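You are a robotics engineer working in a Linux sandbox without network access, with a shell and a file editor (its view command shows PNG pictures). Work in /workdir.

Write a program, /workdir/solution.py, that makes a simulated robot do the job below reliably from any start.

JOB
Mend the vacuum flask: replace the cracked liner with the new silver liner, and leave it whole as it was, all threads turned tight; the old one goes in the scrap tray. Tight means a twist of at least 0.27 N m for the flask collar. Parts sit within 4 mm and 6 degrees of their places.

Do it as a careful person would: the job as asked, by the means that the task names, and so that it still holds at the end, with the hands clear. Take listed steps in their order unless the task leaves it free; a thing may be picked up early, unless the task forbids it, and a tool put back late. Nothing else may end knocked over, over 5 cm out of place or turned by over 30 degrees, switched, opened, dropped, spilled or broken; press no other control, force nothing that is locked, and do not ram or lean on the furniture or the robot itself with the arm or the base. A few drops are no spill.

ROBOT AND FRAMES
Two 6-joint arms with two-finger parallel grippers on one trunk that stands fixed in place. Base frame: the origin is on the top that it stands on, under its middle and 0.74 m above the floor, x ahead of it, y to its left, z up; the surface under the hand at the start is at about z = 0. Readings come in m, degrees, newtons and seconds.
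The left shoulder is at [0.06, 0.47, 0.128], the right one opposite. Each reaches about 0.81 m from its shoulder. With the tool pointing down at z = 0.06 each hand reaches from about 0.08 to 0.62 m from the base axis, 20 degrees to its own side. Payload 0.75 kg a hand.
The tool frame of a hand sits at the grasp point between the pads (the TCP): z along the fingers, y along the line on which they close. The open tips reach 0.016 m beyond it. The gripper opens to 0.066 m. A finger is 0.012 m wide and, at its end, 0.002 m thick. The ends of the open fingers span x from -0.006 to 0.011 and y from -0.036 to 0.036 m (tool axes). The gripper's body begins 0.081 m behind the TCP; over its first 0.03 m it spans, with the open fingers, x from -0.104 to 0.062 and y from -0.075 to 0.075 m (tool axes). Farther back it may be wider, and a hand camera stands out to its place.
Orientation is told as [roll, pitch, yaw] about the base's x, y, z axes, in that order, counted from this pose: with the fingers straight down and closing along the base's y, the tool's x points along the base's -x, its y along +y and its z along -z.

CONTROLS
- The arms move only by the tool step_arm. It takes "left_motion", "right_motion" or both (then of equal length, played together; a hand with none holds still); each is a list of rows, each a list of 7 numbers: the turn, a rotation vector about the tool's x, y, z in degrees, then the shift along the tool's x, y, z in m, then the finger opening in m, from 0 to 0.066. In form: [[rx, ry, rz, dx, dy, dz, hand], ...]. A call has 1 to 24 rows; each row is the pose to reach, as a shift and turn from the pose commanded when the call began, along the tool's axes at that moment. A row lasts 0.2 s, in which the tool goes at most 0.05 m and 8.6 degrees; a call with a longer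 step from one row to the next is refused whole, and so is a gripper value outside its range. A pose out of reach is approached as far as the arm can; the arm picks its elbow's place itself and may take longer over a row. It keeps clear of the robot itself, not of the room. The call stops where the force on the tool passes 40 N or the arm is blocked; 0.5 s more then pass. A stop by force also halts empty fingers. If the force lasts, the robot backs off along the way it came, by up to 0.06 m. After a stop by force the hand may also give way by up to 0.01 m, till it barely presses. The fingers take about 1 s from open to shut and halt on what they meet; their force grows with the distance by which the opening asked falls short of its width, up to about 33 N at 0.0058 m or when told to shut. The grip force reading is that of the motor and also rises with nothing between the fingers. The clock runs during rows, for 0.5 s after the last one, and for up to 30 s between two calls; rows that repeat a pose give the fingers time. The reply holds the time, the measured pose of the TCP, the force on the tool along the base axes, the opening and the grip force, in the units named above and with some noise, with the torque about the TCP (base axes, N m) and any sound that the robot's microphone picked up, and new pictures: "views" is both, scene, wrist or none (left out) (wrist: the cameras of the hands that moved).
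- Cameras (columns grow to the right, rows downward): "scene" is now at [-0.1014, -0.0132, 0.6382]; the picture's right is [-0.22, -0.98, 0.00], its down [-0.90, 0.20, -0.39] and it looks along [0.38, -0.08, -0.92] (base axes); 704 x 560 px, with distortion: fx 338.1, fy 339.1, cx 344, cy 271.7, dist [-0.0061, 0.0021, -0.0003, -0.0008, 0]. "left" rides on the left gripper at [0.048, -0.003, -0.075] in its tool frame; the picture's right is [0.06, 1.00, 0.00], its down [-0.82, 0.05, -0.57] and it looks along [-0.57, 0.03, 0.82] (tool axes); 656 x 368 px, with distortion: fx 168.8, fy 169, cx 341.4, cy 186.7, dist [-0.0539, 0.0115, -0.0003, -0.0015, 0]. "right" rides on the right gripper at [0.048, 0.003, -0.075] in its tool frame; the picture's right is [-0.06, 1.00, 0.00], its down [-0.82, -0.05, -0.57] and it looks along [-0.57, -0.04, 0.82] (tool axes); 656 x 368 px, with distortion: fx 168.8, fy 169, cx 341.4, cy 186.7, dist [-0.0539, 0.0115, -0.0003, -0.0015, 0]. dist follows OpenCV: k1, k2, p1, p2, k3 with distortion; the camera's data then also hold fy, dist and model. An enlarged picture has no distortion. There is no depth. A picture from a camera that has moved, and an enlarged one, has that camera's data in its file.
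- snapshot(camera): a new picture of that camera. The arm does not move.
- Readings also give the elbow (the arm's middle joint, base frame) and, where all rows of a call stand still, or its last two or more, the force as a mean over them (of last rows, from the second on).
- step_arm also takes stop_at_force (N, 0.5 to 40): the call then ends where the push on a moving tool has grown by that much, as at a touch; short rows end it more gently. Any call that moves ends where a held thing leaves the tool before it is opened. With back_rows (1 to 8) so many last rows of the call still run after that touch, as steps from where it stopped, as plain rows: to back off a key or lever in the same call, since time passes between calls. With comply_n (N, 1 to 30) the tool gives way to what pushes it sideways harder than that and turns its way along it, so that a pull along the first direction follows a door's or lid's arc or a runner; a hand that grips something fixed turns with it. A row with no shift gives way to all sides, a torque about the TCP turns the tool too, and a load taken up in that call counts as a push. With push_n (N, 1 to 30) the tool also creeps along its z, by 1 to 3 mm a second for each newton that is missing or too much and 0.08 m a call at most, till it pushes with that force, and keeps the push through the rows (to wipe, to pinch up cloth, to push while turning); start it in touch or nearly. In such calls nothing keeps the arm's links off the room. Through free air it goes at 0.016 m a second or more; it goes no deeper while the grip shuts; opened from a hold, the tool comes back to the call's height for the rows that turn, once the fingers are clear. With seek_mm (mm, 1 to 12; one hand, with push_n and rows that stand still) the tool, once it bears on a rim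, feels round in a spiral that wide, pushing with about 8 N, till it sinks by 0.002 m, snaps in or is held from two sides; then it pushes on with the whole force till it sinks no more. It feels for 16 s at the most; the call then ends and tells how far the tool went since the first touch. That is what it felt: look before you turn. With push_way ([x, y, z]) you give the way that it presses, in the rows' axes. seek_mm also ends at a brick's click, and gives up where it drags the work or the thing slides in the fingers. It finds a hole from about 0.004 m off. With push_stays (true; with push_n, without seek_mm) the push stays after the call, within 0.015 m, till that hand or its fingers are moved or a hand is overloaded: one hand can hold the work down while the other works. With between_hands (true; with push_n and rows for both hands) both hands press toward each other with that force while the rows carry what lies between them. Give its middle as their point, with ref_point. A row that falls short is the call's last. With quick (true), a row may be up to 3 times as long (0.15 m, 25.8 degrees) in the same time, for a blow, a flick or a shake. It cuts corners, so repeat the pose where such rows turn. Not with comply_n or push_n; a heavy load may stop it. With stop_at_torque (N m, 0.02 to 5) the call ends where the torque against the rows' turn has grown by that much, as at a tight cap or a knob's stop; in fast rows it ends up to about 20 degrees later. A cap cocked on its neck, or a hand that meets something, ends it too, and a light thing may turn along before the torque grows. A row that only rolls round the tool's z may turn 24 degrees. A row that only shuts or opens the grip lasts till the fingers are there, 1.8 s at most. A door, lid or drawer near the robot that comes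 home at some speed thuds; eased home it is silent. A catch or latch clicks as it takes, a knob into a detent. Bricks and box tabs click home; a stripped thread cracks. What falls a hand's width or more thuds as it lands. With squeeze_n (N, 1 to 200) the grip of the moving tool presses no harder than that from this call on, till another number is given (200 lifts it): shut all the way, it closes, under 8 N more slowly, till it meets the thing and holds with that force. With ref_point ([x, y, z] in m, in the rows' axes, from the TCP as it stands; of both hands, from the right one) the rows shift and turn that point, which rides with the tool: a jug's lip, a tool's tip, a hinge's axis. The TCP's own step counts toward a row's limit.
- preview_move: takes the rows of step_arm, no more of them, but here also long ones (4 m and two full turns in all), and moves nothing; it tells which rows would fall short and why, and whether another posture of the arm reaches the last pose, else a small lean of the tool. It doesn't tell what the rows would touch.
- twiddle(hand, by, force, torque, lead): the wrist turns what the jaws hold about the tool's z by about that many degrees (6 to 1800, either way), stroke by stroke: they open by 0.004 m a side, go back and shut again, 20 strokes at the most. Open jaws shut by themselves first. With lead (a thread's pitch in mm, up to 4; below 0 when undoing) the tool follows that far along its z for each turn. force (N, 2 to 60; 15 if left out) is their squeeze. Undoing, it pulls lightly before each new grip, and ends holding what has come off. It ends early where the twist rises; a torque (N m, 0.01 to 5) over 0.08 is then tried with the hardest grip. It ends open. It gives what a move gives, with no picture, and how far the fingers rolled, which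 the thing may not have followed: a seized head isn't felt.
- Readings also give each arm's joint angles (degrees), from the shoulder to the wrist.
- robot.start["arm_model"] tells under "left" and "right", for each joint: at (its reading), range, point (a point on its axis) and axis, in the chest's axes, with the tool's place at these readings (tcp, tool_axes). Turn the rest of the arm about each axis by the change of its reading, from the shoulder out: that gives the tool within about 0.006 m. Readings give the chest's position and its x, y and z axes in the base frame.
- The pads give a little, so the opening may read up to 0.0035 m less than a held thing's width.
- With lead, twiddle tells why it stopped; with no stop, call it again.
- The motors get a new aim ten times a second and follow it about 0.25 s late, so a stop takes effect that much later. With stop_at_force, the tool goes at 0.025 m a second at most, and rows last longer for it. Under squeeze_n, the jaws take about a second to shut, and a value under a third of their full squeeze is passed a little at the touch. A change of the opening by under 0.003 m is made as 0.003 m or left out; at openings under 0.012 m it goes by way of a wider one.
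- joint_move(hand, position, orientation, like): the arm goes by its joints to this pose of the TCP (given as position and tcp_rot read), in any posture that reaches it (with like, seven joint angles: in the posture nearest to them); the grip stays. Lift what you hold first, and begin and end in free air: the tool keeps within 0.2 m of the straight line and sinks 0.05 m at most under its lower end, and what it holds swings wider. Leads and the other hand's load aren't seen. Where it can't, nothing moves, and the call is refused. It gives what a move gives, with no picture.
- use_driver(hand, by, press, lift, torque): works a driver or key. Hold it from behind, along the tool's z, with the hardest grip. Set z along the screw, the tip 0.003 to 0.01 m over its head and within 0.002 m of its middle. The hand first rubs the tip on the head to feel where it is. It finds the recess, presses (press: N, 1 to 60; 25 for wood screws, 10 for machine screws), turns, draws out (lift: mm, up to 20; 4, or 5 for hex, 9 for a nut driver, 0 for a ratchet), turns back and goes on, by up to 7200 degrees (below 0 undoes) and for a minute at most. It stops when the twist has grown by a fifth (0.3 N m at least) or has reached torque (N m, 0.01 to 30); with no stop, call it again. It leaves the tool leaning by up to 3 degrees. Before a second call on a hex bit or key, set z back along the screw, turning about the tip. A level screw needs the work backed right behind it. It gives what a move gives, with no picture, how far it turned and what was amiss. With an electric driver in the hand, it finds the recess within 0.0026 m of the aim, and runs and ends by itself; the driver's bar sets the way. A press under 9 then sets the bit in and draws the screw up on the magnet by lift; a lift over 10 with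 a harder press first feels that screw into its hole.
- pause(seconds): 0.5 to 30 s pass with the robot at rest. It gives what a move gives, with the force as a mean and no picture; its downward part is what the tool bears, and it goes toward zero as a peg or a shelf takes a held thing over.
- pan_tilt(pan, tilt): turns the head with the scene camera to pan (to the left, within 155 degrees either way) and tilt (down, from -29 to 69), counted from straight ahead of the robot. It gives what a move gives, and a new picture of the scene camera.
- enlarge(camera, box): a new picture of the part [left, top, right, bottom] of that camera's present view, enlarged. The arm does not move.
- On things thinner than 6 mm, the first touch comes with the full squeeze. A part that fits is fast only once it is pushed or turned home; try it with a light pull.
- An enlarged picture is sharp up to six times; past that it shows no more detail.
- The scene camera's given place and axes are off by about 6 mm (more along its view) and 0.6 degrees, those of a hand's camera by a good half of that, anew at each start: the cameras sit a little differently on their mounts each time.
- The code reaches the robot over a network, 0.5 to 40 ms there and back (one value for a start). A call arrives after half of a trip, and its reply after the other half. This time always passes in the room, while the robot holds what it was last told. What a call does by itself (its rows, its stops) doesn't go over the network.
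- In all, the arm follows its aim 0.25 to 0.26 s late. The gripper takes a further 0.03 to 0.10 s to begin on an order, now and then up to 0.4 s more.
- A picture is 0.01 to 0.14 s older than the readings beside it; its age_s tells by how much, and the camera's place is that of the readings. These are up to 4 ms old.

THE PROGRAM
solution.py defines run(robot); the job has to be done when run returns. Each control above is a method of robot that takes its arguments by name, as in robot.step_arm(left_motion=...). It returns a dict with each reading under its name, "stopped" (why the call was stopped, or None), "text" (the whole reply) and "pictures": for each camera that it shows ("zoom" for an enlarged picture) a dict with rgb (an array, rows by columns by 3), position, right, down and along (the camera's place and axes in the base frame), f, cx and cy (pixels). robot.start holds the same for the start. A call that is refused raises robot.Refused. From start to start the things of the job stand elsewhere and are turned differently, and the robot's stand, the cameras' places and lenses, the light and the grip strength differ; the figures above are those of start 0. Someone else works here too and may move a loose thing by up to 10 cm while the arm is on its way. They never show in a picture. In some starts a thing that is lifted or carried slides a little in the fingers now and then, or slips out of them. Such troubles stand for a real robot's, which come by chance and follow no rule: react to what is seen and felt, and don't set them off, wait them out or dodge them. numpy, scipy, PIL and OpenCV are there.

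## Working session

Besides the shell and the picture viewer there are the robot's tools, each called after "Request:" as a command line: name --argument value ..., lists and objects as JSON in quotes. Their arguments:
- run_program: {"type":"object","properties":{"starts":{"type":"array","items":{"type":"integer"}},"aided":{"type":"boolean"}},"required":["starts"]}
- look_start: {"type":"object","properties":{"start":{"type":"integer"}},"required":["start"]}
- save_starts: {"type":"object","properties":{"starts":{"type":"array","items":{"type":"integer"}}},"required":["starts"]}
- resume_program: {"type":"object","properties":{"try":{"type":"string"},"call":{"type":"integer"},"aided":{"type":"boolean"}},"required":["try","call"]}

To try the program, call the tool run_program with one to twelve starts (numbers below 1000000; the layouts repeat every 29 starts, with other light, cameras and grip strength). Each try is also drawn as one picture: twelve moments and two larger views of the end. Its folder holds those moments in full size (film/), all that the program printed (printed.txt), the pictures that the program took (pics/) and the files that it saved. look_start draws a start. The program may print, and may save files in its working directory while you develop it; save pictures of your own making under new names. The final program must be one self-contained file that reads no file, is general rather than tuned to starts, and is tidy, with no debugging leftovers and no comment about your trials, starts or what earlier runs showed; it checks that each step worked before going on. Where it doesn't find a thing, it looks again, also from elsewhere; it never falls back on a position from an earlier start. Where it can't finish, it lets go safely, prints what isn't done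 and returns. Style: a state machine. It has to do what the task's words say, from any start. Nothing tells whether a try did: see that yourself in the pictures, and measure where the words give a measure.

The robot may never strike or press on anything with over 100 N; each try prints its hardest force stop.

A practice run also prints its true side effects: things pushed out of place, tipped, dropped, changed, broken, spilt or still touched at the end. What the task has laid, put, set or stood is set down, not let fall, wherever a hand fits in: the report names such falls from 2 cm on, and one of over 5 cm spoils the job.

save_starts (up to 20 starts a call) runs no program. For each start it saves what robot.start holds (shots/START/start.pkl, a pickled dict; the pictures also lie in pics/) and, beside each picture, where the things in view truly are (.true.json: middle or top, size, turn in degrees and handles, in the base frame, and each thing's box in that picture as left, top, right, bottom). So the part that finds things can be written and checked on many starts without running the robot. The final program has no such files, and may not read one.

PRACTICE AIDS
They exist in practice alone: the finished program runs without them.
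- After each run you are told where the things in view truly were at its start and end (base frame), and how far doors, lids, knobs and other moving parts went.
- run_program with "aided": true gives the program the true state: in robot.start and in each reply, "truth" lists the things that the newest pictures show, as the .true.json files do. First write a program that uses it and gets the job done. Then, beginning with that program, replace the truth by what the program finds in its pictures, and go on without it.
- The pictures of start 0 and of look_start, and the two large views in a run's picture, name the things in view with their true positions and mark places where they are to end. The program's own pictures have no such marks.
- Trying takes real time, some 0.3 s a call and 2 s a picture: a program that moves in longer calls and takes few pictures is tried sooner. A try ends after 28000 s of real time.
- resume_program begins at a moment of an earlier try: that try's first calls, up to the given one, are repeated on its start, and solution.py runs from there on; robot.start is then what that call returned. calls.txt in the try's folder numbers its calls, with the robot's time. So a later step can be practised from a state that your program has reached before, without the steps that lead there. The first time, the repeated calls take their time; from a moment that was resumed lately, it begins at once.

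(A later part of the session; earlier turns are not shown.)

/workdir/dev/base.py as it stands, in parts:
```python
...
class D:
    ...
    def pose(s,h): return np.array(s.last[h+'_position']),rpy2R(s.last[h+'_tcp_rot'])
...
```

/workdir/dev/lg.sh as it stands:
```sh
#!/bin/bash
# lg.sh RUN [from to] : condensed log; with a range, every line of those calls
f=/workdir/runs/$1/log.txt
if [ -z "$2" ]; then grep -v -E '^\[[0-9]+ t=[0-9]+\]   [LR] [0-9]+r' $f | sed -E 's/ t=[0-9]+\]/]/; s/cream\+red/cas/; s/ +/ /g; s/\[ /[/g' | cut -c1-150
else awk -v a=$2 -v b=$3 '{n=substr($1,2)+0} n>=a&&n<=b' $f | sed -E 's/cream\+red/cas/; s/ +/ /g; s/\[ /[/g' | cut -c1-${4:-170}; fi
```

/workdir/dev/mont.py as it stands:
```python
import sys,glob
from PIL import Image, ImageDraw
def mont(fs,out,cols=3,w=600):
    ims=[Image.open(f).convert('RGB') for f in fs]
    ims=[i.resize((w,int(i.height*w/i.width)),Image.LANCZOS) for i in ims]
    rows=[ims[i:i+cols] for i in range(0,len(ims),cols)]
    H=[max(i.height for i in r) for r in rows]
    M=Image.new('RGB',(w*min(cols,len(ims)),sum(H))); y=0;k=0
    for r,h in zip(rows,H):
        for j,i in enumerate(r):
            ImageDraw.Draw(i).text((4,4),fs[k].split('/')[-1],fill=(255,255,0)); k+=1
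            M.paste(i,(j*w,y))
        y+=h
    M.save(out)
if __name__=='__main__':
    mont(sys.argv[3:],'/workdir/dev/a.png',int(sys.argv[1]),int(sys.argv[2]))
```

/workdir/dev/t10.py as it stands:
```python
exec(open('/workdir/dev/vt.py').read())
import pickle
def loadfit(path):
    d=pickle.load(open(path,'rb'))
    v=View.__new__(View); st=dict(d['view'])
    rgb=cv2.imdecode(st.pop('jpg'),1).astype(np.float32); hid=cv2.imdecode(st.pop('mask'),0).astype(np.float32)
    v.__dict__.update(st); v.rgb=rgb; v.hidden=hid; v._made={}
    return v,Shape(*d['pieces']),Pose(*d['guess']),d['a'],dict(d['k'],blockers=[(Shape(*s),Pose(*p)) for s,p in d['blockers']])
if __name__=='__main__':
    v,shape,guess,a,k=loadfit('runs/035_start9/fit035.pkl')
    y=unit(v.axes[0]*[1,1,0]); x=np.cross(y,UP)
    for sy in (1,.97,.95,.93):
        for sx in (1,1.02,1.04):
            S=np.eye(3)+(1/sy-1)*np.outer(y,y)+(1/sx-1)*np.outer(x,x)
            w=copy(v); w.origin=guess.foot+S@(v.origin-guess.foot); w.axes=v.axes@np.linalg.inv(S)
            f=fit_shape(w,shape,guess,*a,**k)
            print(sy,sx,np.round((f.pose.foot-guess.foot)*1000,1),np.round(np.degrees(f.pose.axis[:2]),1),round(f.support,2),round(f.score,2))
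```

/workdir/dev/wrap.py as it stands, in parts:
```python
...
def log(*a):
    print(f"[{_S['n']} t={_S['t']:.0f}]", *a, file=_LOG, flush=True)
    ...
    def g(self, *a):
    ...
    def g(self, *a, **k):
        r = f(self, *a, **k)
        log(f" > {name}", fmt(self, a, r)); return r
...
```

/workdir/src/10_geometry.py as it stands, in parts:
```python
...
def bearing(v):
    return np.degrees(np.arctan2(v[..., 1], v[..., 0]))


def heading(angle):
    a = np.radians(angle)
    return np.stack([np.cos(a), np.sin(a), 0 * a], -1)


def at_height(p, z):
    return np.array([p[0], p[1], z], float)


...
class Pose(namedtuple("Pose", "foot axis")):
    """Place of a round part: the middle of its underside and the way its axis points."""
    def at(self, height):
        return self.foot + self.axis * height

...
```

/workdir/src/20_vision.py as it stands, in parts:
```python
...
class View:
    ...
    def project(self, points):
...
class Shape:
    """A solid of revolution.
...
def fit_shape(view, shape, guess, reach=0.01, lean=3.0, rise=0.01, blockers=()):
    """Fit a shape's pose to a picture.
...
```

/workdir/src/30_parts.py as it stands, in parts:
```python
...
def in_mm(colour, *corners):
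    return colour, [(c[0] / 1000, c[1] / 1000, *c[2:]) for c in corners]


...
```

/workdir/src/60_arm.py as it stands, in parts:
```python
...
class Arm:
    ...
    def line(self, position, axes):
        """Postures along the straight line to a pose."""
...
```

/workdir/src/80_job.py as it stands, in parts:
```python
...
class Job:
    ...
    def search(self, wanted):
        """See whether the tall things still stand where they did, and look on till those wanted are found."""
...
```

```bash
cd /workdir; cat > dev/t11.py <<'EOF'
exec(open('/workdir/dev/t10.py').read().split("if __name__")[0])
import re,glob
def casing_fits(runs):
    out=[]
    for r in runs:
        state=None
        for l in open(r+'/log.txt'):
            m=re.search(r'== (\w+) inside=(.*)',l)
            if m: state=m.groups()
            m=re.search(r'fit#(\d+) cream\+red top',l)
            if m and state[0]=='PUT_ON': out.append((f'{r}/fit{int(m.group(1)):03d}.pkl',state[1]))
    return out
if __name__=='__main__':
    F=casing_fits(sorted(glob.glob('runs/050_start*')))
    ims=[]
    for p,s in [f for f in F if f[1]=='[]'][:3]+[f for f in F if f[1]!='[]'][2:5]:
        v,shape,guess,a,k=loadfit(p)
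        f=fit_shape(v,shape,guess,*a,**k)
        c=v.project(f.pose.at(0.125)); im=np.clip((v.rgb/255)**0.6*300,0,255).astype(np.uint8)
        x0,y0=int(c[0]-130),int(c[1]-140); crop=cv2.resize(im[max(y0,0):y0+260,max(x0,0):x0+260],(520,520),interpolation=cv2.INTER_CUBIC)
        ims.append(crop); print(p,s,f.pose.foot*1000,f.support)
    cv2.imwrite('dev/a.png',np.vstack([np.hstack(ims[:3]),np.hstack(ims[3:])])[...,::-1])
EOF
python3 dev/t11.py
```

```text
runs/050_start11/fit061.pkl [] [  84.4 -134.5   -3.4] 0.736934063201145
runs/050_start2/fit070.pkl [] [  65.6 -136.6   -5.4] 0.6627430501147294
runs/050_start3/fit059.pkl [] [ 109.2 -143.9   -3.8] 0.6591030787425879
runs/050_start2/fit076.pkl ['new liner'] [  64.1 -138.3   -2.3] 0.7819969474314487
runs/050_start2/fit091.pkl ['new liner', 'seal'] [  64.  -137.8   -2.7] 0.757003260540857
runs/050_start3/fit075.pkl ['new liner'] [ 107.5 -145.3   -2.5] 0.5699266204465557
```

View /workdir/dev/a.png

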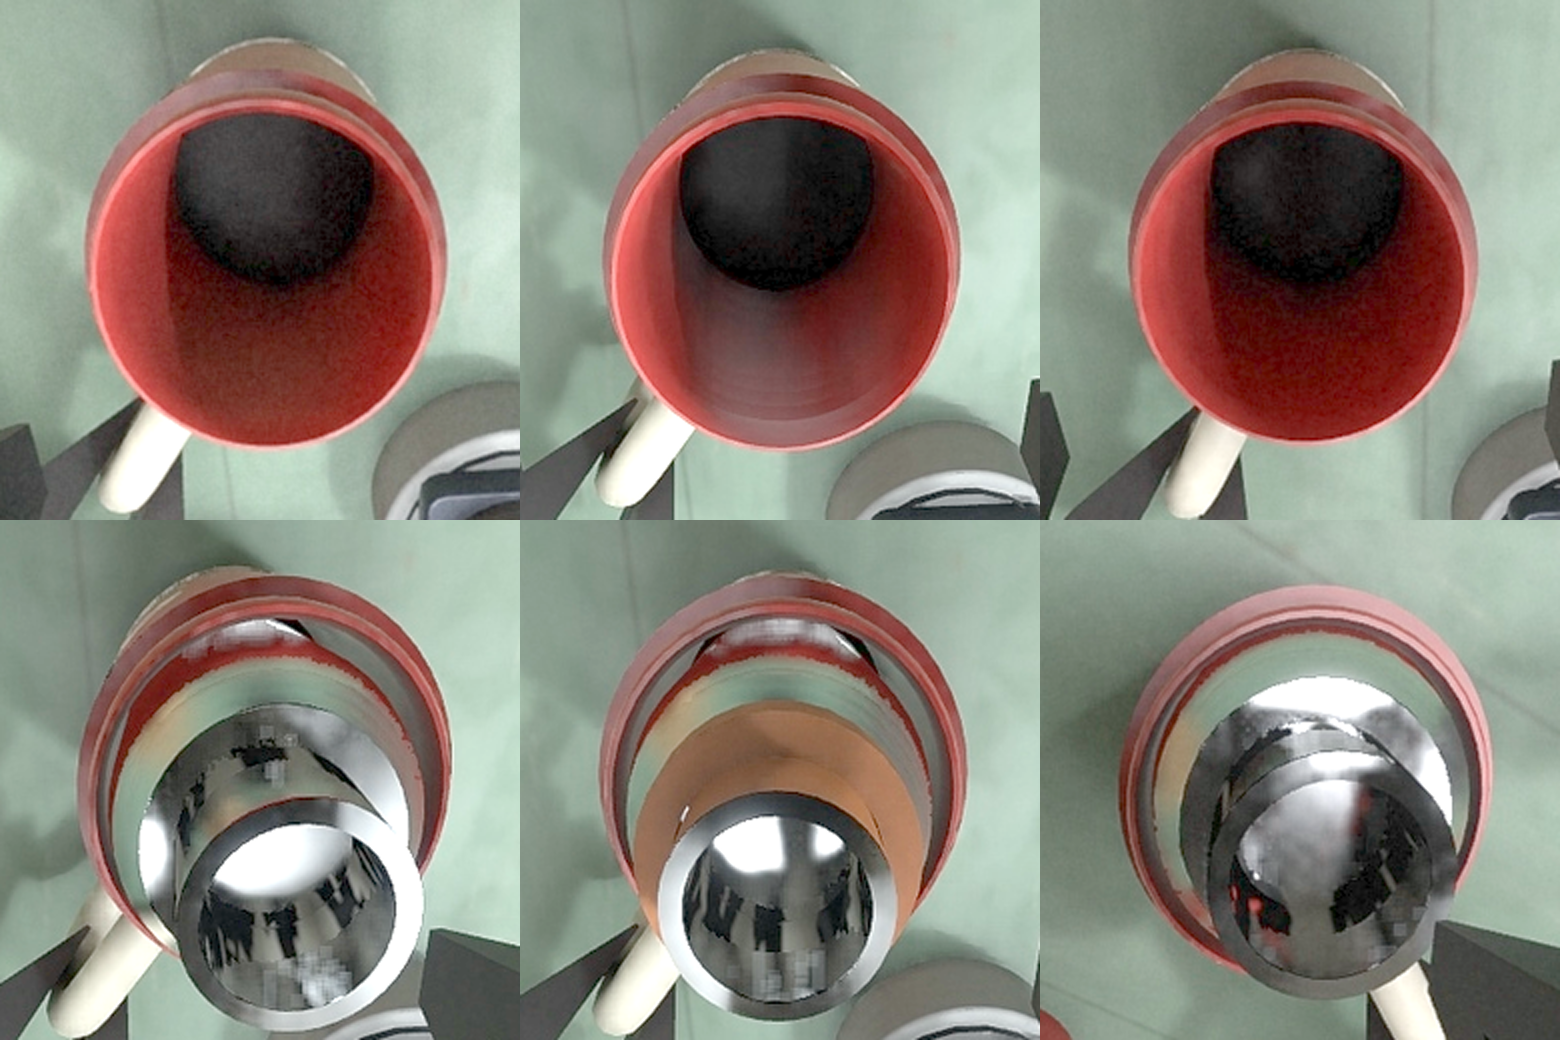

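```bash
cd /workdir; cat > dev/t12.py <<'EOF'
exec(open('/workdir/dev/t11.py').read().split("if __name__")[0])
F=casing_fits(sorted(glob.glob('runs/050_start*')+glob.glob('runs/049_start*')))
E=[loadfit(p) for p,s in F if s=='[]'][:10]; L=[loadfit(p) for p,s in F if s!='[]'][::3][:8]
def mk(ri=35,ro=36.6,rs=40.1,hs=123,floor=None,hf=12,ws=0.3):
    return Shape(in_mm("cream", (0, 0), (41, 0, 0.3), (41, 6, 0.2), (0, 6)),
      in_mm("red", (0, 6), (rs, 6), (rs, hs, ws), (ro, hs), (ro, 135, 0.3), (ri, 135, 0.3), (ri, hf)+((floor,) if floor else ()), (0, hf)))
def test(**k):
    sh=mk(**k); out=[]
    for S in (E,L):
        R=[fit_shape(v,sh,Pose(at_height(g.foot,0),g.axis),0.005,*a[1:],**kk) for v,_,g,a,kk in S]
        z=np.array([r.pose.foot[2] for r in R])*1000; s=np.array([r.support for r in R]); t=np.array([r.pose.tilt for r in R])
        out.append(f'z {z.mean():.1f}±{z.std():.1f} sup {s.mean():.2f} min {s.min():.2f} sc {np.mean([r.score for r in R]):.3f} tilt {np.median(t):.1f}')
    print(k,' | '.join(out),flush=True)
if __name__=='__main__':
    import sys
    for k in eval(sys.argv[1]): test(**k)
EOF
(time python3 dev/t12.py "[{},dict(ri=34.3),dict(ri=33.8),dict(ri=34,ro=36.2),dict(ri=33.5,ro=36)]" ) 2>&1 | grep -v '^$' | head -7 & python3 dev/t12.py "[dict(ri=34,ro=36.2,rs=39.5),dict(ri=34,ro=36.2,hs=121),dict(ri=34,ro=36.2,floor=0.5),dict(ri=34,ro=36.2,hs=125),dict(ri=34,ro=36.6,rs=39.5)]"; wait
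```

```text
Traceback (most recent call last):
  File "/workdir/dev/t12.py", line 1, in <module>
    exec(open('/workdir/dev/t11.py').read().split("if __name__")[0])
    ~~~~^^^^^^^^^^^^^^^^^^^^^^^^^^^^^^^^^^^^^^^^^^^^^^^^^^^^^^^^^^^^
  File "<string>", line 1
    exec(open('/workdir/dev/t10.py').read().split("
  File "/workdir/dev/t12.py", line 1, in <module>
    exec(open('/workdir/dev/t11.py').read().split("if __name__")[0])
    ~~~~^^^^^^^^^^^^^^^^^^^^^^^^^^^^^^^^^^^^^^^^^^^^^^^^^^^^^^^^^^^^
  File "<string>", line 1
    exec(open('/workdir/dev/t10.py').read().split("
                                                  ^
SyntaxError: unterminated string literal (detected at line 1)
```

```bash
cd /workdir; sed -i '1s/.*/exec(open("\/workdir\/dev\/t11.py").read().rsplit("if __name__",1)[0])/' dev/t12.py; export OMP_NUM_THREADS=1; (python3 dev/t12.py "[{},dict(ri=34.3),dict(ri=33.8),dict(ri=34,ro=36.2),dict(ri=33.5,ro=36)]" > /tmp/a.txt 2>&1 &  python3 dev/t12.py "[dict(ri=34,ro=36.2,rs=39.5),dict(ri=34,ro=36.2,hs=121),dict(ri=34,ro=36.2,floor=0.5),dict(ri=34,ro=36.2,hs=125),dict(ri=34,ro=36.6,rs=39.5)]" > /tmp/b.txt 2>&1; wait); cat /tmp/a.txt /tmp/b.txt
```

```text
{} z -3.1±1.3 sup 0.68 min 0.57 sc 0.689 tilt 0.7 | z -0.7±1.2 sup 0.68 min 0.39 sc 0.656 tilt 0.6
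{'ri': 34.3} z -2.9±1.7 sup 0.70 min 0.62 sc 0.678 tilt 0.6 | z -0.8±1.1 sup 0.64 min 0.48 sc 0.659 tilt 0.8
{'ri': 33.8} z -3.2±1.5 sup 0.71 min 0.66 sc 0.684 tilt 0.6 | z -0.1±1.2 sup 0.62 min 0.47 sc 0.647 tilt 0.5
{'ri': 34, 'ro': 36.2} z -2.8±1.3 sup 0.69 min 0.64 sc 0.698 tilt 0.5 | z -0.9±1.2 sup 0.59 min 0.45 sc 0.645 tilt 0.6
{'ri': 33.5, 'ro': 36} z -1.7±1.1 sup 0.71 min 0.65 sc 0.709 tilt 0.5 | z -0.6±1.3 sup 0.58 min 0.41 sc 0.619 tilt 0.7
{'ri': 34, 'ro': 36.2, 'rs': 39.5} z -1.5±1.7 sup 0.71 min 0.62 sc 0.683 tilt 0.5 | z 1.2±1.3 sup 0.68 min 0.40 sc 0.670 tilt 0.5
{'ri': 34, 'ro': 36.2, 'hs': 121} z -2.3±1.5 sup 0.69 min 0.64 sc 0.688 tilt 0.4 | z 0.7±1.2 sup 0.63 min 0.43 sc 0.651 tilt 0.6
{'ri': 34, 'ro': 36.2, 'floor': 0.5} z -2.8±1.2 sup 0.64 min 0.58 sc 0.643 tilt 0.5 | z -0.9±1.1 sup 0.60 min 0.47 sc 0.645 tilt 0.6
{'ri': 34, 'ro': 36.2, 'hs': 125} z -2.7±1.2 sup 0.73 min 0.64 sc 0.706 tilt 0.6 | z -1.9±0.6 sup 0.59 min 0.43 sc 0.622 tilt 0.6
{'ri': 34, 'ro': 36.6, 'rs': 39.5} z -2.5±1.5 sup 0.69 min 0.62 sc 0.667 tilt 0.5 | z 0.8±1.0 sup 0.66 min 0.47 sc 0.671 tilt 0.6
```

```bash
cd /workdir; cat > dev/t13.py <<'EOF'
exec(open("/workdir/dev/t11.py").read().rsplit("if __name__",1)[0])
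F=casing_fits(sorted(glob.glob('runs/050_start*')))
rows=[]
for p,s in [f for f in F if f[1]=='[]'][:2]+[f for f in F if f[1]!='[]'][2:4]:
    v,shape,guess,a,k=loadfit(p)
    f=fit_shape(v,shape,guess,*a,**k)
    top=f.pose.at(0.135); ray=top-v.origin; top=v.origin+ray*(0.135-v.origin[2])/ray[2]
    b0=bearing(v.origin-top)
    r=np.arange(28,44,0.08)[:,None,None]/1000; an=heading(b0+np.arange(-180,180,0.25))[None]
    px=v.project(top+r*an).astype(np.float32)
    im=cv2.remap(v.rgb,px[...,0],px[...,1],cv2.INTER_CUBIC); im=np.clip((np.maximum(im,0)/255)**0.6*300,0,255).astype(np.uint8)
    for q in range(30,44,2):
        y=int((q-28)/0.08)
        for x in range(0,1440,180): cv2.line(im,(x,y),(x+12,y),(255,255,0),1)
        cv2.putText(im,str(q),(14,y+4),0,0.4,(255,255,0),1)
    rows.append(im); print(p, v.origin-top)
cv2.imwrite('dev/a.png',np.vstack(rows)[...,::-1])
EOF
python3 dev/t13.py
```

```text
runs/050_start11/fit061.pkl [-0.  -0.1  0.2]
runs/050_start2/fit070.pkl [-0.  -0.   0.2]
runs/050_start2/fit076.pkl [ 0.  -0.   0.2]
runs/050_start2/fit091.pkl [-0.  -0.   0.2]
```

View /workdir/dev/a.png

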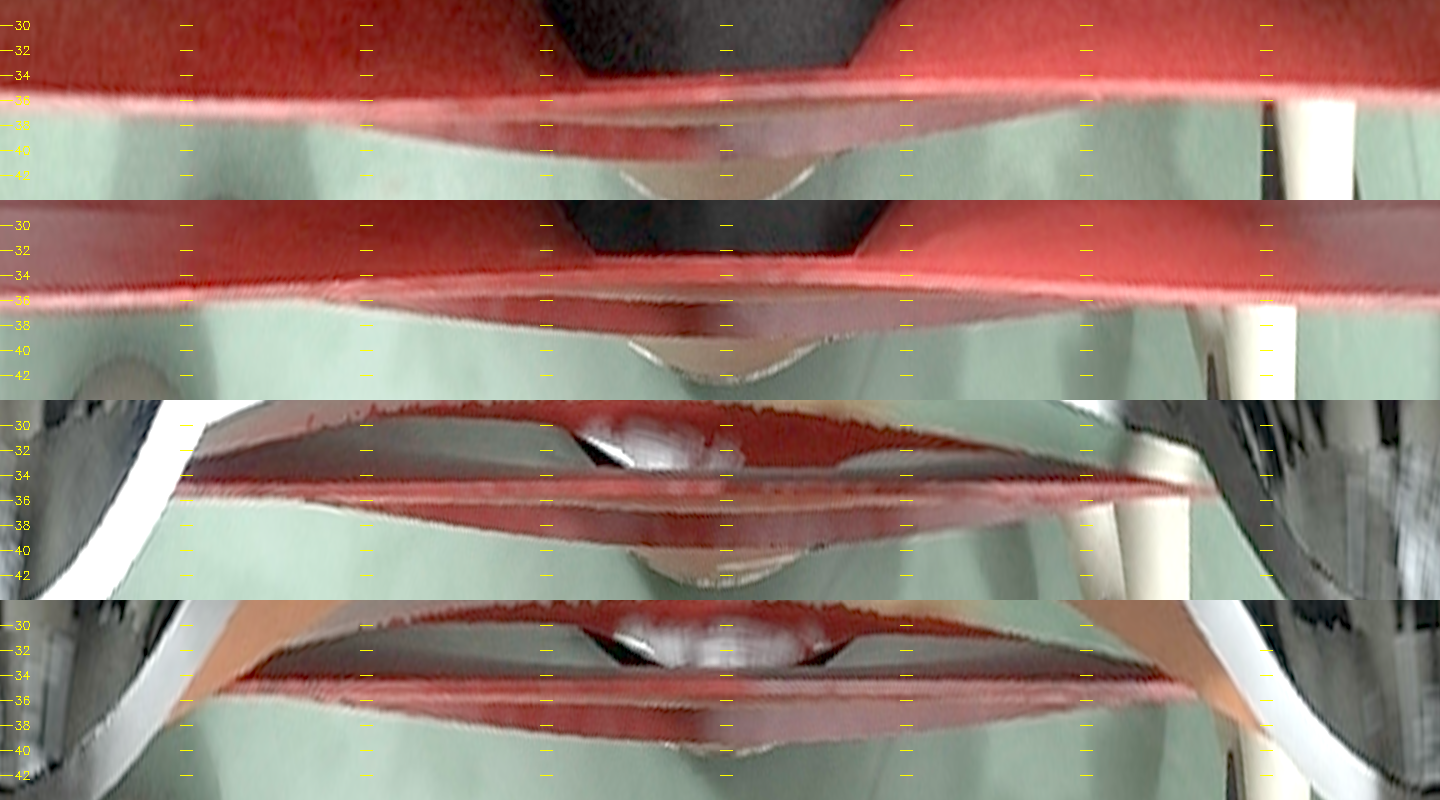

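```bash
cd /workdir; f(){ dev/lg.sh $1 $2 $3 170 | grep -v "feel short" | sed -E 's/q=\[[^]]*\] //; s/\{.*\}//' | cut -c1-120; }; echo S11; f 050_start11 104 112; f 050_start11 694 699;  echo S5; f 050_start5 678 682; f 050_start5 716 721; echo S7; f 050_start7 288 301; echo S2; f 050_start2 278 295
```

```text
S11
[104 t=180] R 1r p=[78.7 -143.7 209.8] F=[-0.1, 1.7, 6.9] Mz=0.04 gap=57.7/31  
[105 t=181] R 5r p=[78.8 -143. 217.4] F=[0.3, 0.3, -4.8] Mz=-0.01 gap=57.7/32 heard: pop
[106 t=182] R 4r p=[78.7 -143. 224.1] F=[-0.3, -0.4, -5.4] Mz=-0.01 gap=57.7/32 
[107 t=184] R 4r p=[78.7 -142.3 231.9] F=[0.6, -5.4, -4.6] Mz=0.02 gap=57.7/31 
[108 t=185] R 5r p=[78.7 -142.7 239.5] F=[0.1, -0.9, -4.9] Mz=0.01 gap=57.7/32 
[109 t=187] R 4r p=[78.5 -143.6 247.5] F=[0.0, -1.1, -4.7] Mz=-0.02 gap=57.7/32 
[110 t=188] R 4r p=[78.3 -143.3 253.3] F=[0.3, -5.7, -5.4] Mz=0.02 gap=57.7/32 
[111 t=189] R 4r p=[79.3 -142.6 260.7] F=[-1.4, -6.2, -5.4] Mz=-0.06 gap=57.7/32 
[112 t=189] fit#29 red top=[80.7 -136.9 267.8] d=[-0.3 1.3 -0.7] ax=[0.3 0.6] sup=0.47 sc=0.47
[112 t=189] fit#30 red top=[81.8 -139.8 278.3] d=[0.8 -1.5 9.8] ax=[-4.5 -14.3] sup=0.36 sc=0.57
[112 t=189] !! TROUBLE the cup does not show in the fingers
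[112 t=189] == RECOVER inside=['cracked liner', 'seal', 'collar', 'cork']
[694 t=1144] fit#104 red top=[419.7 -340. 60.2] d=[-0.1 0.8 0.6] ax=[0.4 -0. ] sup=0.81 sc=0.80
[694 t=1144] > check_hold cup touch@[1.6 0.3 5.8] tilt [-0.2 -0. ]
[695 t=1148] R 17r p=[284.2 -283.5 299.8] F=[-0.9, -1.1, -4.8] Mz=-0.06 gap=56.8/32 
[696 t=1152] R 16r p=[94.6 -139.2 265.2] F=[-0.9, -6.8, -3.2] Mz=-0.01 gap=56.8/32 
[697 t=1153] R 4r p=[89.4 -136.7 265.7] F=[-0.5, -6.6, -4.3] Mz=0.02 gap=56.8/32 
[698 t=1154] R 4r p=[88. -133.7 265.8] F=[-1.0, -7.6, -5.8] Mz=-0.02 gap=56.8/32 
[699 t=1154] fit#105 red top=[89.3 -129.2 275.4] d=[0.6 0.2 0.1] ax=[-0.5 -0. ] sup=0.50 sc=0.49
[699 t=1154] fit#106 red top=[92.2 -125.6 267.5] d=[3.5 3.8 -7.8] ax=[1.1 -10.3] sup=0.38 sc=0.52
[699 t=1154] !! TROUBLE the cup does not show in the fingers
[699 t=1154] == RECOVER inside=['new liner', 'seal', 'collar', 'cork']
S5
[678 t=1156] R 14r p=[175.4 -84.4 257.2] F=[-2.0, -7.7, -4.2] Mz=0.01 gap=66.0/0 
[679 t=1158] R 4r p=[176.5 -81.8 254.6] F=[-2.0, -8.3, -4.7] Mz=-0.04 gap=66.0/0 
[680 t=1158] fit#110 cas+cream+cork top=[173.2 -85.7 206.8] d=[-0.1 0.1 -0.1] ax=[0.9 -0.6] sup=0.75 sc=0.75
[681 t=1163] R 17r p=[369.4 -278.6 89.3] F=[1.6, 0.5, 3.0] Mz=-0.03 gap=66.0/0 
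[682 t=1163] fit#111 red top=[327.3 -313.5 46.9] d=[-33.3 -33.5 3.1] ax=[0. 0.] sup=0.10 sc=0.05
[682 t=1163] !! TROUBLE the cup is not where it should be
[682 t=1163] == RECOVER inside=['new liner', 'seal', 'collar', 'cork']
[716 t=1212] fit#118 red top=[343.5 -367.7 58.7] d=[-0.7 -0.2 0.1] ax=[0.2 -0. ] sup=0.82 sc=0.79
[716 t=1212] > check_hold cup touch@[0.7 0.2 6.7] tilt [0.5 -0.1]
[717 t=1217] R 16r p=[335.2 -293.9 302.7] F=[-5.3, -5.2, -6.5] Mz=-0.01 gap=57.8/33 
[718 t=1220] R 15r p=[180.7 -90.8 269.5] F=[0.6, 1.9, 3.9] Mz=0.0 gap=57.8/33 
[719 t=1222] R 4r p=[179.6 -87.1 268.8] F=[-2.7, -8.1, -5.4] Mz=-0.03 gap=57.8/33 
[720 t=1223] R 4r p=[179.6 -84.9 267.7] F=[-2.6, -6.1, -4.1] Mz=0.02 gap=57.8/33 
[721 t=1223] fit#119 red top=[174.3 -86.9 275.2] d=[0.3 0.2 0.3] ax=[0.3 -0.8] sup=0.50 sc=0.50
[721 t=1223] fit#120 red top=[174.3 -86.9 275.2] d=[0.3 0.2 0.2] ax=[0.3 -0.8] sup=0.50 sc=0.50
[721 t=1223] !! TROUBLE the cup does not show in the fingers
[721 t=1223] == RECOVER inside=['new liner', 'seal', 'collar', 'cork']
S7
[288 t=508] L 7r p=[205.4 -127. 286.3] F=[-2.8, 12.7, -7.2] Mz=0.02 gap=35.6/28 
[289 t=510] L 4r p=[206.6 -126.4 295. ] F=[-3.7, 14.1, -8.9] Mz=0.02 gap=35.6/28 
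[290 t=511] L 4r p=[204.9 -127.4 301.5] F=[-3.4, 13.7, -8.5] Mz=0.0 gap=35.6/28 
[291 t=512] L 4r p=[205.2 -127.6 311.1] F=[-1.3, 7.6, -5.1] Mz=0.0 gap=35.6/28 
[292 t=512] fit#47 tarnish top=[208.4 -127.5 319.1] d=[2.2 0.6 0.2] ax=[0.6 -0.5] sup=0.91 sc=0.79
[292 t=512] > check_hold cracked liner touch@[1.5 1.1 6.2] tilt [-40.6 0.8]
[293 t=517] L 16r p=[183. 157.2 458.5] F=[1.8, -5.3, 4.8] Mz=-0.03 gap=35.6/28 
[294 t=521] L 16r p=[162.4 284.5 230.2] F=[2.1, -2.9, 3.8] Mz=0.02 gap=35.6/28 
[295 t=521] fit#48 tarnish top=[166.7 286.2 239. ] d=[-0.6 -0.5 -0.1] ax=[-0.1 0. ] sup=0.80 sc=0.78
[295 t=521] > check_hold cracked liner touch@[1.6 0.3 6.3] tilt [-40.6 0.7]
[296 t=523] L 4r p=[160.5 283.3 216.3] F=[1.2, -3.7, 3.9] Mz=-0.01 gap=35.6/28 
[297 t=524] L 4r p=[159.6 282. 215. ] F=[-0.7, 0.9, 0.2] Mz=-0.04 gap=35.6/28 
[298 t=526] L 4r p=[159.5 282.1 214. ] F=[1.3, -2.7, 2.5] Mz=-0.01 gap=35.6/28 
[299 t=527] L 4r p=[159.4 282.4 212.3] F=[3.0, -2.1, 3.3] Mz=0.02 gap=35.6/28 
[300 t=528] L 4r p=[159.7 282.3 210.8] F=[0.3, -3.1, 3.6] Mz=0.07 gap=35.6/28 
[301 t=530] L 4r p=[159.7 282.2 210.3] F=[1.6, -1.2, 3.3] Mz=-0.02 gap=35.6/28 
[301 t=530] > lower short 39.2 target [165.6 284.4 4. ]
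[301 t=530] !! TROUBLE the cracked liner does not come down on its place
[301 t=530] == RECOVER inside=[]
S2
[278 t=493] R 4r p=[344.5 -422.2 79.7] F=[0.7, 0.0, -5.8] Mz=0.06 gap=65.6/0 
[279 t=494] R 4r p=[344.3 -421.4 85.9] F=[0.7, -0.9, -5.2] Mz=0.02 gap=65.6/0 
[280 t=496] R 4r p=[344.9 -421.7 91. ] F=[0.3, 1.1, -5.4] Mz=0.02 gap=65.6/0 
[281 t=497] L 1r p=[110.6 -95. 96.7] F=[0.1, -0.1, -0.7] Mz=0.07 gap=30.4/0  
[282 t=498] L 1r p=[110.5 -95.3 97. ] F=[-0.9, 0.2, -0.1] Mz=-0.06 gap=9.3/32  
[282 t=498] == SURVEY inside=['cracked liner', 'seal']
[283 t=501] R 10r p=[283.6 -421.9 338.1] F=[1.0, 0.6, -5.2] Mz=-0.03 gap=65.6/0 
[285 t=502] fit#55 None top=[281. -123. 174.4] d=[2. -3.9 -2.6] ax=[-0.5 -0.2] sup=0.73 sc=0.58
[285 t=502] > find_part new liner True [279. -119.1 1. ]
[285 t=502] == TAKE_OFF inside=['cracked liner', 'seal']
[286 t=507] R 16r p=[63. -136.8 208.4] F=[0.5, 0.5, 4.0] Mz=0.02 gap=65.6/0 
[287 t=507] fit#56 cas top=[62.6 -135.2 132.8] d=[0.5 4.2 -0.2] ax=[-1.1 0.7] sup=0.81 sc=0.76
[288 t=507] fit#57 tarnish+orange top=[60.2 -134. 187.1] d=[-1.3 0.6 1.3] ax=[-0.5 0.6] sup=0.60 sc=0.73
[289 t=510] R 4r p=[61.6 -130.4 186.9] F=[0.6, 0.4, 3.4] Mz=0.02 gap=65.6/0 
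[290 t=510] fit#58 tarnish+orange top=[59.8 -133.9 186.7] d=[-1.7 0.7 0.9] ax=[-0.5 0.8] sup=0.61 sc=0.70
[291 t=512] R 4r p=[60.8 -130.3 180.5] F=[0.2, -0.3, 2.1] Mz=0.03 gap=65.6/0 
[292 t=513] R 4r p=[61.6 -130.2 174. ] F=[-0.7, 0.7, 2.9] Mz=-0.02 gap=65.6/0 
[293 t=514] R 4r p=[61.8 -130.3 168.4] F=[-0.1, 0.1, 3.9] Mz=0.0 gap=65.6/0 
[294 t=517] R 1r p=[62. -130.6 165.9] F=[-0.6, 0.0, 4.7] Mz=-0.02 gap=51.8/3  
[295 t=518] R 5r p=[61.8 -130.4 169.5] F=[-0.2, 0.8, 1.3] Mz=0.0 gap=49.9/4 stopped in row 5 (right hand): the held thin
[295 t=518] !! TROUBLE the right arm was stopped in row 5 (right hand): the held thing left the tool; the commanded pose
[295 t=518] == RECOVER inside=['cracked liner']
```

```bash
cd /workdir; dev/lg.sh 050_start9 | grep -v "feel short" | awk '{n=substr($1,2)+0} n>=354 && n<=870' | grep -E "==|TROUBLE|lower|grip_collar|cas top|cream top" | cut -c1-110 | head -70; python3 dev/mont.py 3 520 runs/050_start11/fit029.jpg runs/050_start11/fit105.jpg runs/050_start5/fit119.jpg
```

```text
[354] == PUT_ON inside=[]
[356] fit#54 cas top=[159.9 -118. 130.8] d=[-2.8 -1.8 -4.3] ax=[0.2 0.1] sup=0.70 sc=0.74
[397] > lower short 6.1 target [159.5 -118.2 7.8]
[440] > lower short 6.6 target [159.5 -118.2 7.8]
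[483] > lower short 6.6 target [159.5 -118.2 7.8]
[500] !! TROUBLE the new liner does not go in
[500] == RECOVER inside=[]
[509] > lower short -0.3 target [20. -180. 0.]
[521] == SURVEY inside=[]
[525] == PUT_ON inside=[]
[527] fit#64 cas top=[157.4 -120.7 133. ] d=[-2.5 -2.7 2.2] ax=[0.4 -0.6] sup=0.65 sc=0.71
[567] > lower short 4.1 target [156.5 -119.4 10. ]
[574] == SURVEY inside=['new liner']
[577] == PUT_ON inside=['new liner']
[580] fit#70 cas top=[158.1 -120.4 136.5] d=[0.6 0.3 3.5] ax=[-1.3 -2.9] sup=0.80 sc=0.68
[607] > lower short -0.6 target [154.8 -123.9 183.2]
[614] == FASTEN inside=['new liner', 'seal']
[617] == SURVEY inside=['new liner', 'seal']
[620] == PUT_ON inside=['new liner', 'seal']
[622] fit#81 cas top=[159.7 -109.7 132.9] d=[1.6 10.8 -3.6] ax=[-1.2 -3.2] sup=0.50 sc=0.50
[622] !! TROUBLE the casing is not where it should be
[622] == RECOVER inside=['new liner', 'seal']
[627] == SURVEY inside=['new liner', 'seal']
[631] == PUT_ON inside=['new liner', 'seal']
[633] fit#84 cas top=[159.6 -109.5 133.2] d=[1.5 10.9 -3.4] ax=[-1.2 -3.1] sup=0.52 sc=0.54
[635] fit#85 cream top=[419.7 -338.1 66.9] d=[-0.7 1.6 1. ] ax=[-0.1 -0.2] sup=0.83 sc=0.82
[638] fit#86 cream top=[419.6 -338.1 67.4] d=[-0.1 -0. 0.5] ax=[-0.2 -0.3] sup=0.76 sc=0.77
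[645] fit#87 cream top=[418.7 -337.9 81.1] d=[-0.5 0.2 -0.9] ax=[0.1 -0.1] sup=0.79 sc=0.75
[648] fit#88 cream top=[155.3 -115.6 272.5] d=[-0.1 0.2 -0.8] ax=[-1.3 -2.9] sup=0.80 sc=0.70
[668] > lower short 8.0 target [159.7 -109.3 129.2]
[678] fit#89 cream top=[157.1 -116.5 273.7] d=[-0.3 0.2 0.5] ax=[-0.9 -5.2] sup=0.84 sc=0.71
[693] > lower short 8.1 target [159.7 -109.3 129.2]
[703] fit#90 cream top=[156.9 -117.3 273.8] d=[0.1 -0.6 -0. ] ax=[-0.8 -6. ] sup=0.78 sc=0.72
[723] > lower short 1.6 target [159.7 -109.3 129.2]
[729] == FASTEN inside=['new liner', 'seal', 'collar']
[731] fit#91 cream top=[159.3 -108.5 197.2] d=[0.8 4. 9.2] ax=[-0.8 -0.1] sup=0.79 sc=0.75
[733] fit#92 cream top=[159.2 -108.7 196.9] d=[0.8 3.8 8.9] ax=[-0.7 -0. ] sup=0.81 sc=0.77
[739] fit#93 cream top=[159. -110.9 196.4] d=[0.6 1.6 8.3] ax=[-1. -0.] sup=0.69 sc=0.69
[743] > grip_collar height 8.4
[751] fit#94 cream top=[157.4 -111.1 193.3] d=[-1.8 -0.2 5.1] ax=[-0.1 -1.4] sup=0.78 sc=0.69
[754] > grip_collar height 5.3
[762] fit#95 cream top=[156.5 -111.9 190.3] d=[-0.9 -0.8 2.2] ax=[-0.3 -2.2] sup=0.79 sc=0.72
[765] > grip_collar height 2.3
[770] fit#96 cream top=[158.7 -111.2 190.5] d=[2.3 0.6 2.4] ax=[0.5 -2.7] sup=0.80 sc=0.73
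[774] > grip_collar height 2.5
[778] fit#97 cream top=[158.4 -113.4 190.7] d=[-0.1 -2.2 2.6] ax=[0. -2.3] sup=0.68 sc=0.73
[781] > grip_collar height 2.7
[787] fit#98 cream top=[157.8 -115. 193.4] d=[-0.6 -1.6 5.4] ax=[-0.9 -2.5] sup=0.75 sc=0.69
[790] > grip_collar height 5.4
[798] fit#99 cream top=[156.1 -115.7 190.6] d=[-1.8 -1. 2.7] ax=[-1.3 -3.2] sup=0.81 sc=0.73
[802] > grip_collar height 2.6
[807] fit#100 cream top=[156.9 -113.1 190.3] d=[0.7 2.5 2.5] ax=[-1. -3.1] sup=0.74 sc=0.69
[812] > grip_collar height 2.3
[816] fit#101 cream top=[157. -115.2 191.2] d=[0.1 -2.2 3.1] ax=[-1.4 -2.8] sup=0.71 sc=0.73
[819] > grip_collar height 3.1
[825] fit#102 cream top=[157.1 -115.8 193.6] d=[0. -0.7 5.7] ax=[-1.3 -3.2] sup=0.71 sc=0.69
[828] > grip_collar height 5.6
[836] fit#103 cream top=[155.7 -114.8 190.4] d=[-1.5 0.7 2.5] ax=[-1.1 -3.1] sup=0.80 sc=0.72
[846] > grip_collar height 2.4
[851] fit#104 cream top=[157.8 -113.1 190.3] d=[2.1 1.6 2.4] ax=[-1.2 -2.9] sup=0.72 sc=0.66
[855] > grip_collar height 2.2
[859] fit#105 cream top=[157.6 -115.3 191.3] d=[-0.3 -2.3 3.3] ax=[-1.6 -2.6] sup=0.73 sc=0.72
[866] > grip_collar height 3.3
[868] !! TROUBLE the collar does not run down its thread
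[868] == RECOVER inside=['new liner', 'seal', 'collar']
```

View /workdir/dev/a.png

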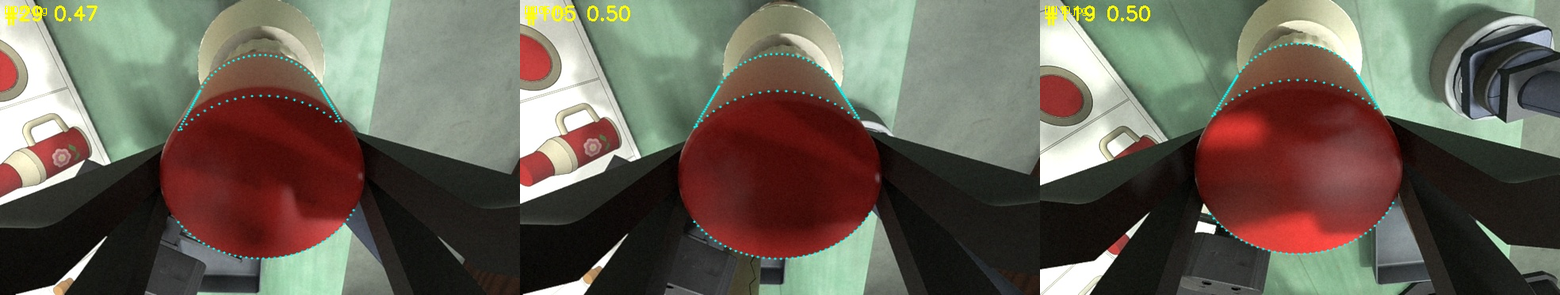

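```bash
cd /workdir; for s in 2 3 4 11; do echo S$s; dev/lg.sh 050_start$s 1 2000 200 | awk '/== FASTEN.*collar.\]/{p=1} /== SURVEY/{p=0} p' | grep -E "grip_collar|stop_at| R 1r .*gap=4[0-9].[0-9]/[0-9]+ $" | sed -E 's/.*q=\[.* ([-0-9.]+) ?\] F=(\[[^]]*\]) Mz=([-0-9.]+) gap=([0-9.]+).*(stopped in row [0-9]+).*/STOP(\1:\3)/; s/.*q=\[.* ([-0-9.]+) ?\] F=(\[[^]]*\]) Mz=([-0-9.]+) gap=([0-9.]+).*/\1:\3/; s/.*height/h/' | tr '\n' ' '; echo; done
```

```text
S2
h 8.1 -48.5:0.07 61.3:0.05 159.9:0.04 h 5.0 -49.3:0.12 60.6:0.08 159.9:0.07 h 1.4 STOP(-72.7:-0.06) h 0.4 36.7:0.39 38.4:0.41 40.8:0.31 42.9:0.44 44.:0.53 46.2:0.6 
S3
h 8.5 -49.5:0.11 60.1:0.06 159.2:0.08 h 5.3 -49.2:0.14 60.5:0.07 159.6:0.08 h 1.5 STOP(-84.6:-0.2) h 1.1 17.9:0.42 19.8:0.53 21.5:0.52 23.9:0.52 25.7:0.5 27.1:0.67 
S4
h 8.5 -49.1:0.08 60.6:0.08 159.6:0.09 h 5.6 -48.2:0.07 61.6:0.06 161.1:0.06 h 1.9 STOP(-84.3:-0.14) h 0.6 0.4:0.27 2.1:0.39 4.1:0.42 6.2:0.47 7.9:0.51 9.9:0.47 11.6:0.53 13.6:0.55 15.8:0.53 17.9:0.58 19.3:0.66 
S11
h 8.3 -49.1:0.11 60.6:0.11 159.6:0.05 h 4.9 -49.1:0.09 60.4:0.09 159.4:0.05 h 1.0 STOP(-82.9:-0.34) h -0.2 32.5:0.44 34.1:0.53 36.2:0.56 38.5:0.54 40.:0.54 41.:0.82 
```

```bash
cd /workdir; for r in runs/049_start* runs/050_start*; do echo -n "$r: "; awk '/== TAKE_OFF inside=\[.cracked liner., .seal.\]/{p=1} /lower|== SCRAP/{p=0} p' $r/log.txt | grep -E " R .*gap=[0-5]" | sed -E 's/.*gap=([0-9.]+)\/([0-9]+).*/\1\/\2/' | uniq | head -22 | tr '\n' ' '; echo; done
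```

```text
runs/049_start0: 50.2/4 50.2/3 50.2/4 50.2/3 50.2/4 47.4/4 47.3/4 38.2/3 38.3/3 32.5/8 29.2/14 29.2/13 29.2/14 29.5/14 
runs/049_start1: 50.8/3 50.8/2 50.8/3 48.4/4 48.2/3 38.7/4 38.7/3 31.7/8 29.3/13 29.3/14 29.5/14 29.7/14 29.9/16 
runs/049_start10: 49.8/4 47.0/4 44.4/2 44.0/2 44.2/1 33.8/6 29.3/13 29.4/13 29.5/14 
runs/049_start6: 50.2/4 50.2/3 50.2/4 46.9/13 47.1/4 41.8/2 31.5/12 1.7/0 0.0/26 
runs/050_start11: 51.2/4 51.2/6 51.2/5 51.2/4 51.2/5 48.7/3 48.7/4 44.8/3 41.2/3 32.2/9 30.0/13 
runs/050_start2: 51.8/3 49.9/4 49.9/3 49.9/4 49.9/3 49.9/4 49.9/3 49.3/2 47.0/4 40.3/2 40.3/3 40.3/2 40.3/3 40.6/3 40.3/3 
runs/050_start3: 51.4/4 51.4/3 51.4/4 51.4/3 48.3/10 48.3/2 39.3/3 39.1/4 31.3/11 30.0/13 30.0/14 
runs/050_start4: 51.2/5 51.2/4 51.2/5 48.6/4 40.0/3 34.1/7 29.4/14 29.4/15 29.4/14 29.4/15 29.4/14 
runs/050_start5: 51.0/4 48.0/5 44.5/2 39.3/4 39.0/4 30.5/9 29.0/14 
runs/050_start7: 51.0/3 51.0/4 48.4/4 45.4/10 44.8/1 44.8/2 44.8/1 31.4/11 30.0/13 30.2/13 
runs/050_start8: 51.2/4 51.2/5 51.2/4 48.7/3 42.8/7 40.9/3 40.9/2 30.7/12 30.1/14 30.1/13 
runs/050_start9: 50.2/2 50.2/3 50.2/2 47.0/12 46.7/1 38.8/3 31.4/9 28.9/14 29.0/14 28.9/14 29.0/14 29.2/13 
```

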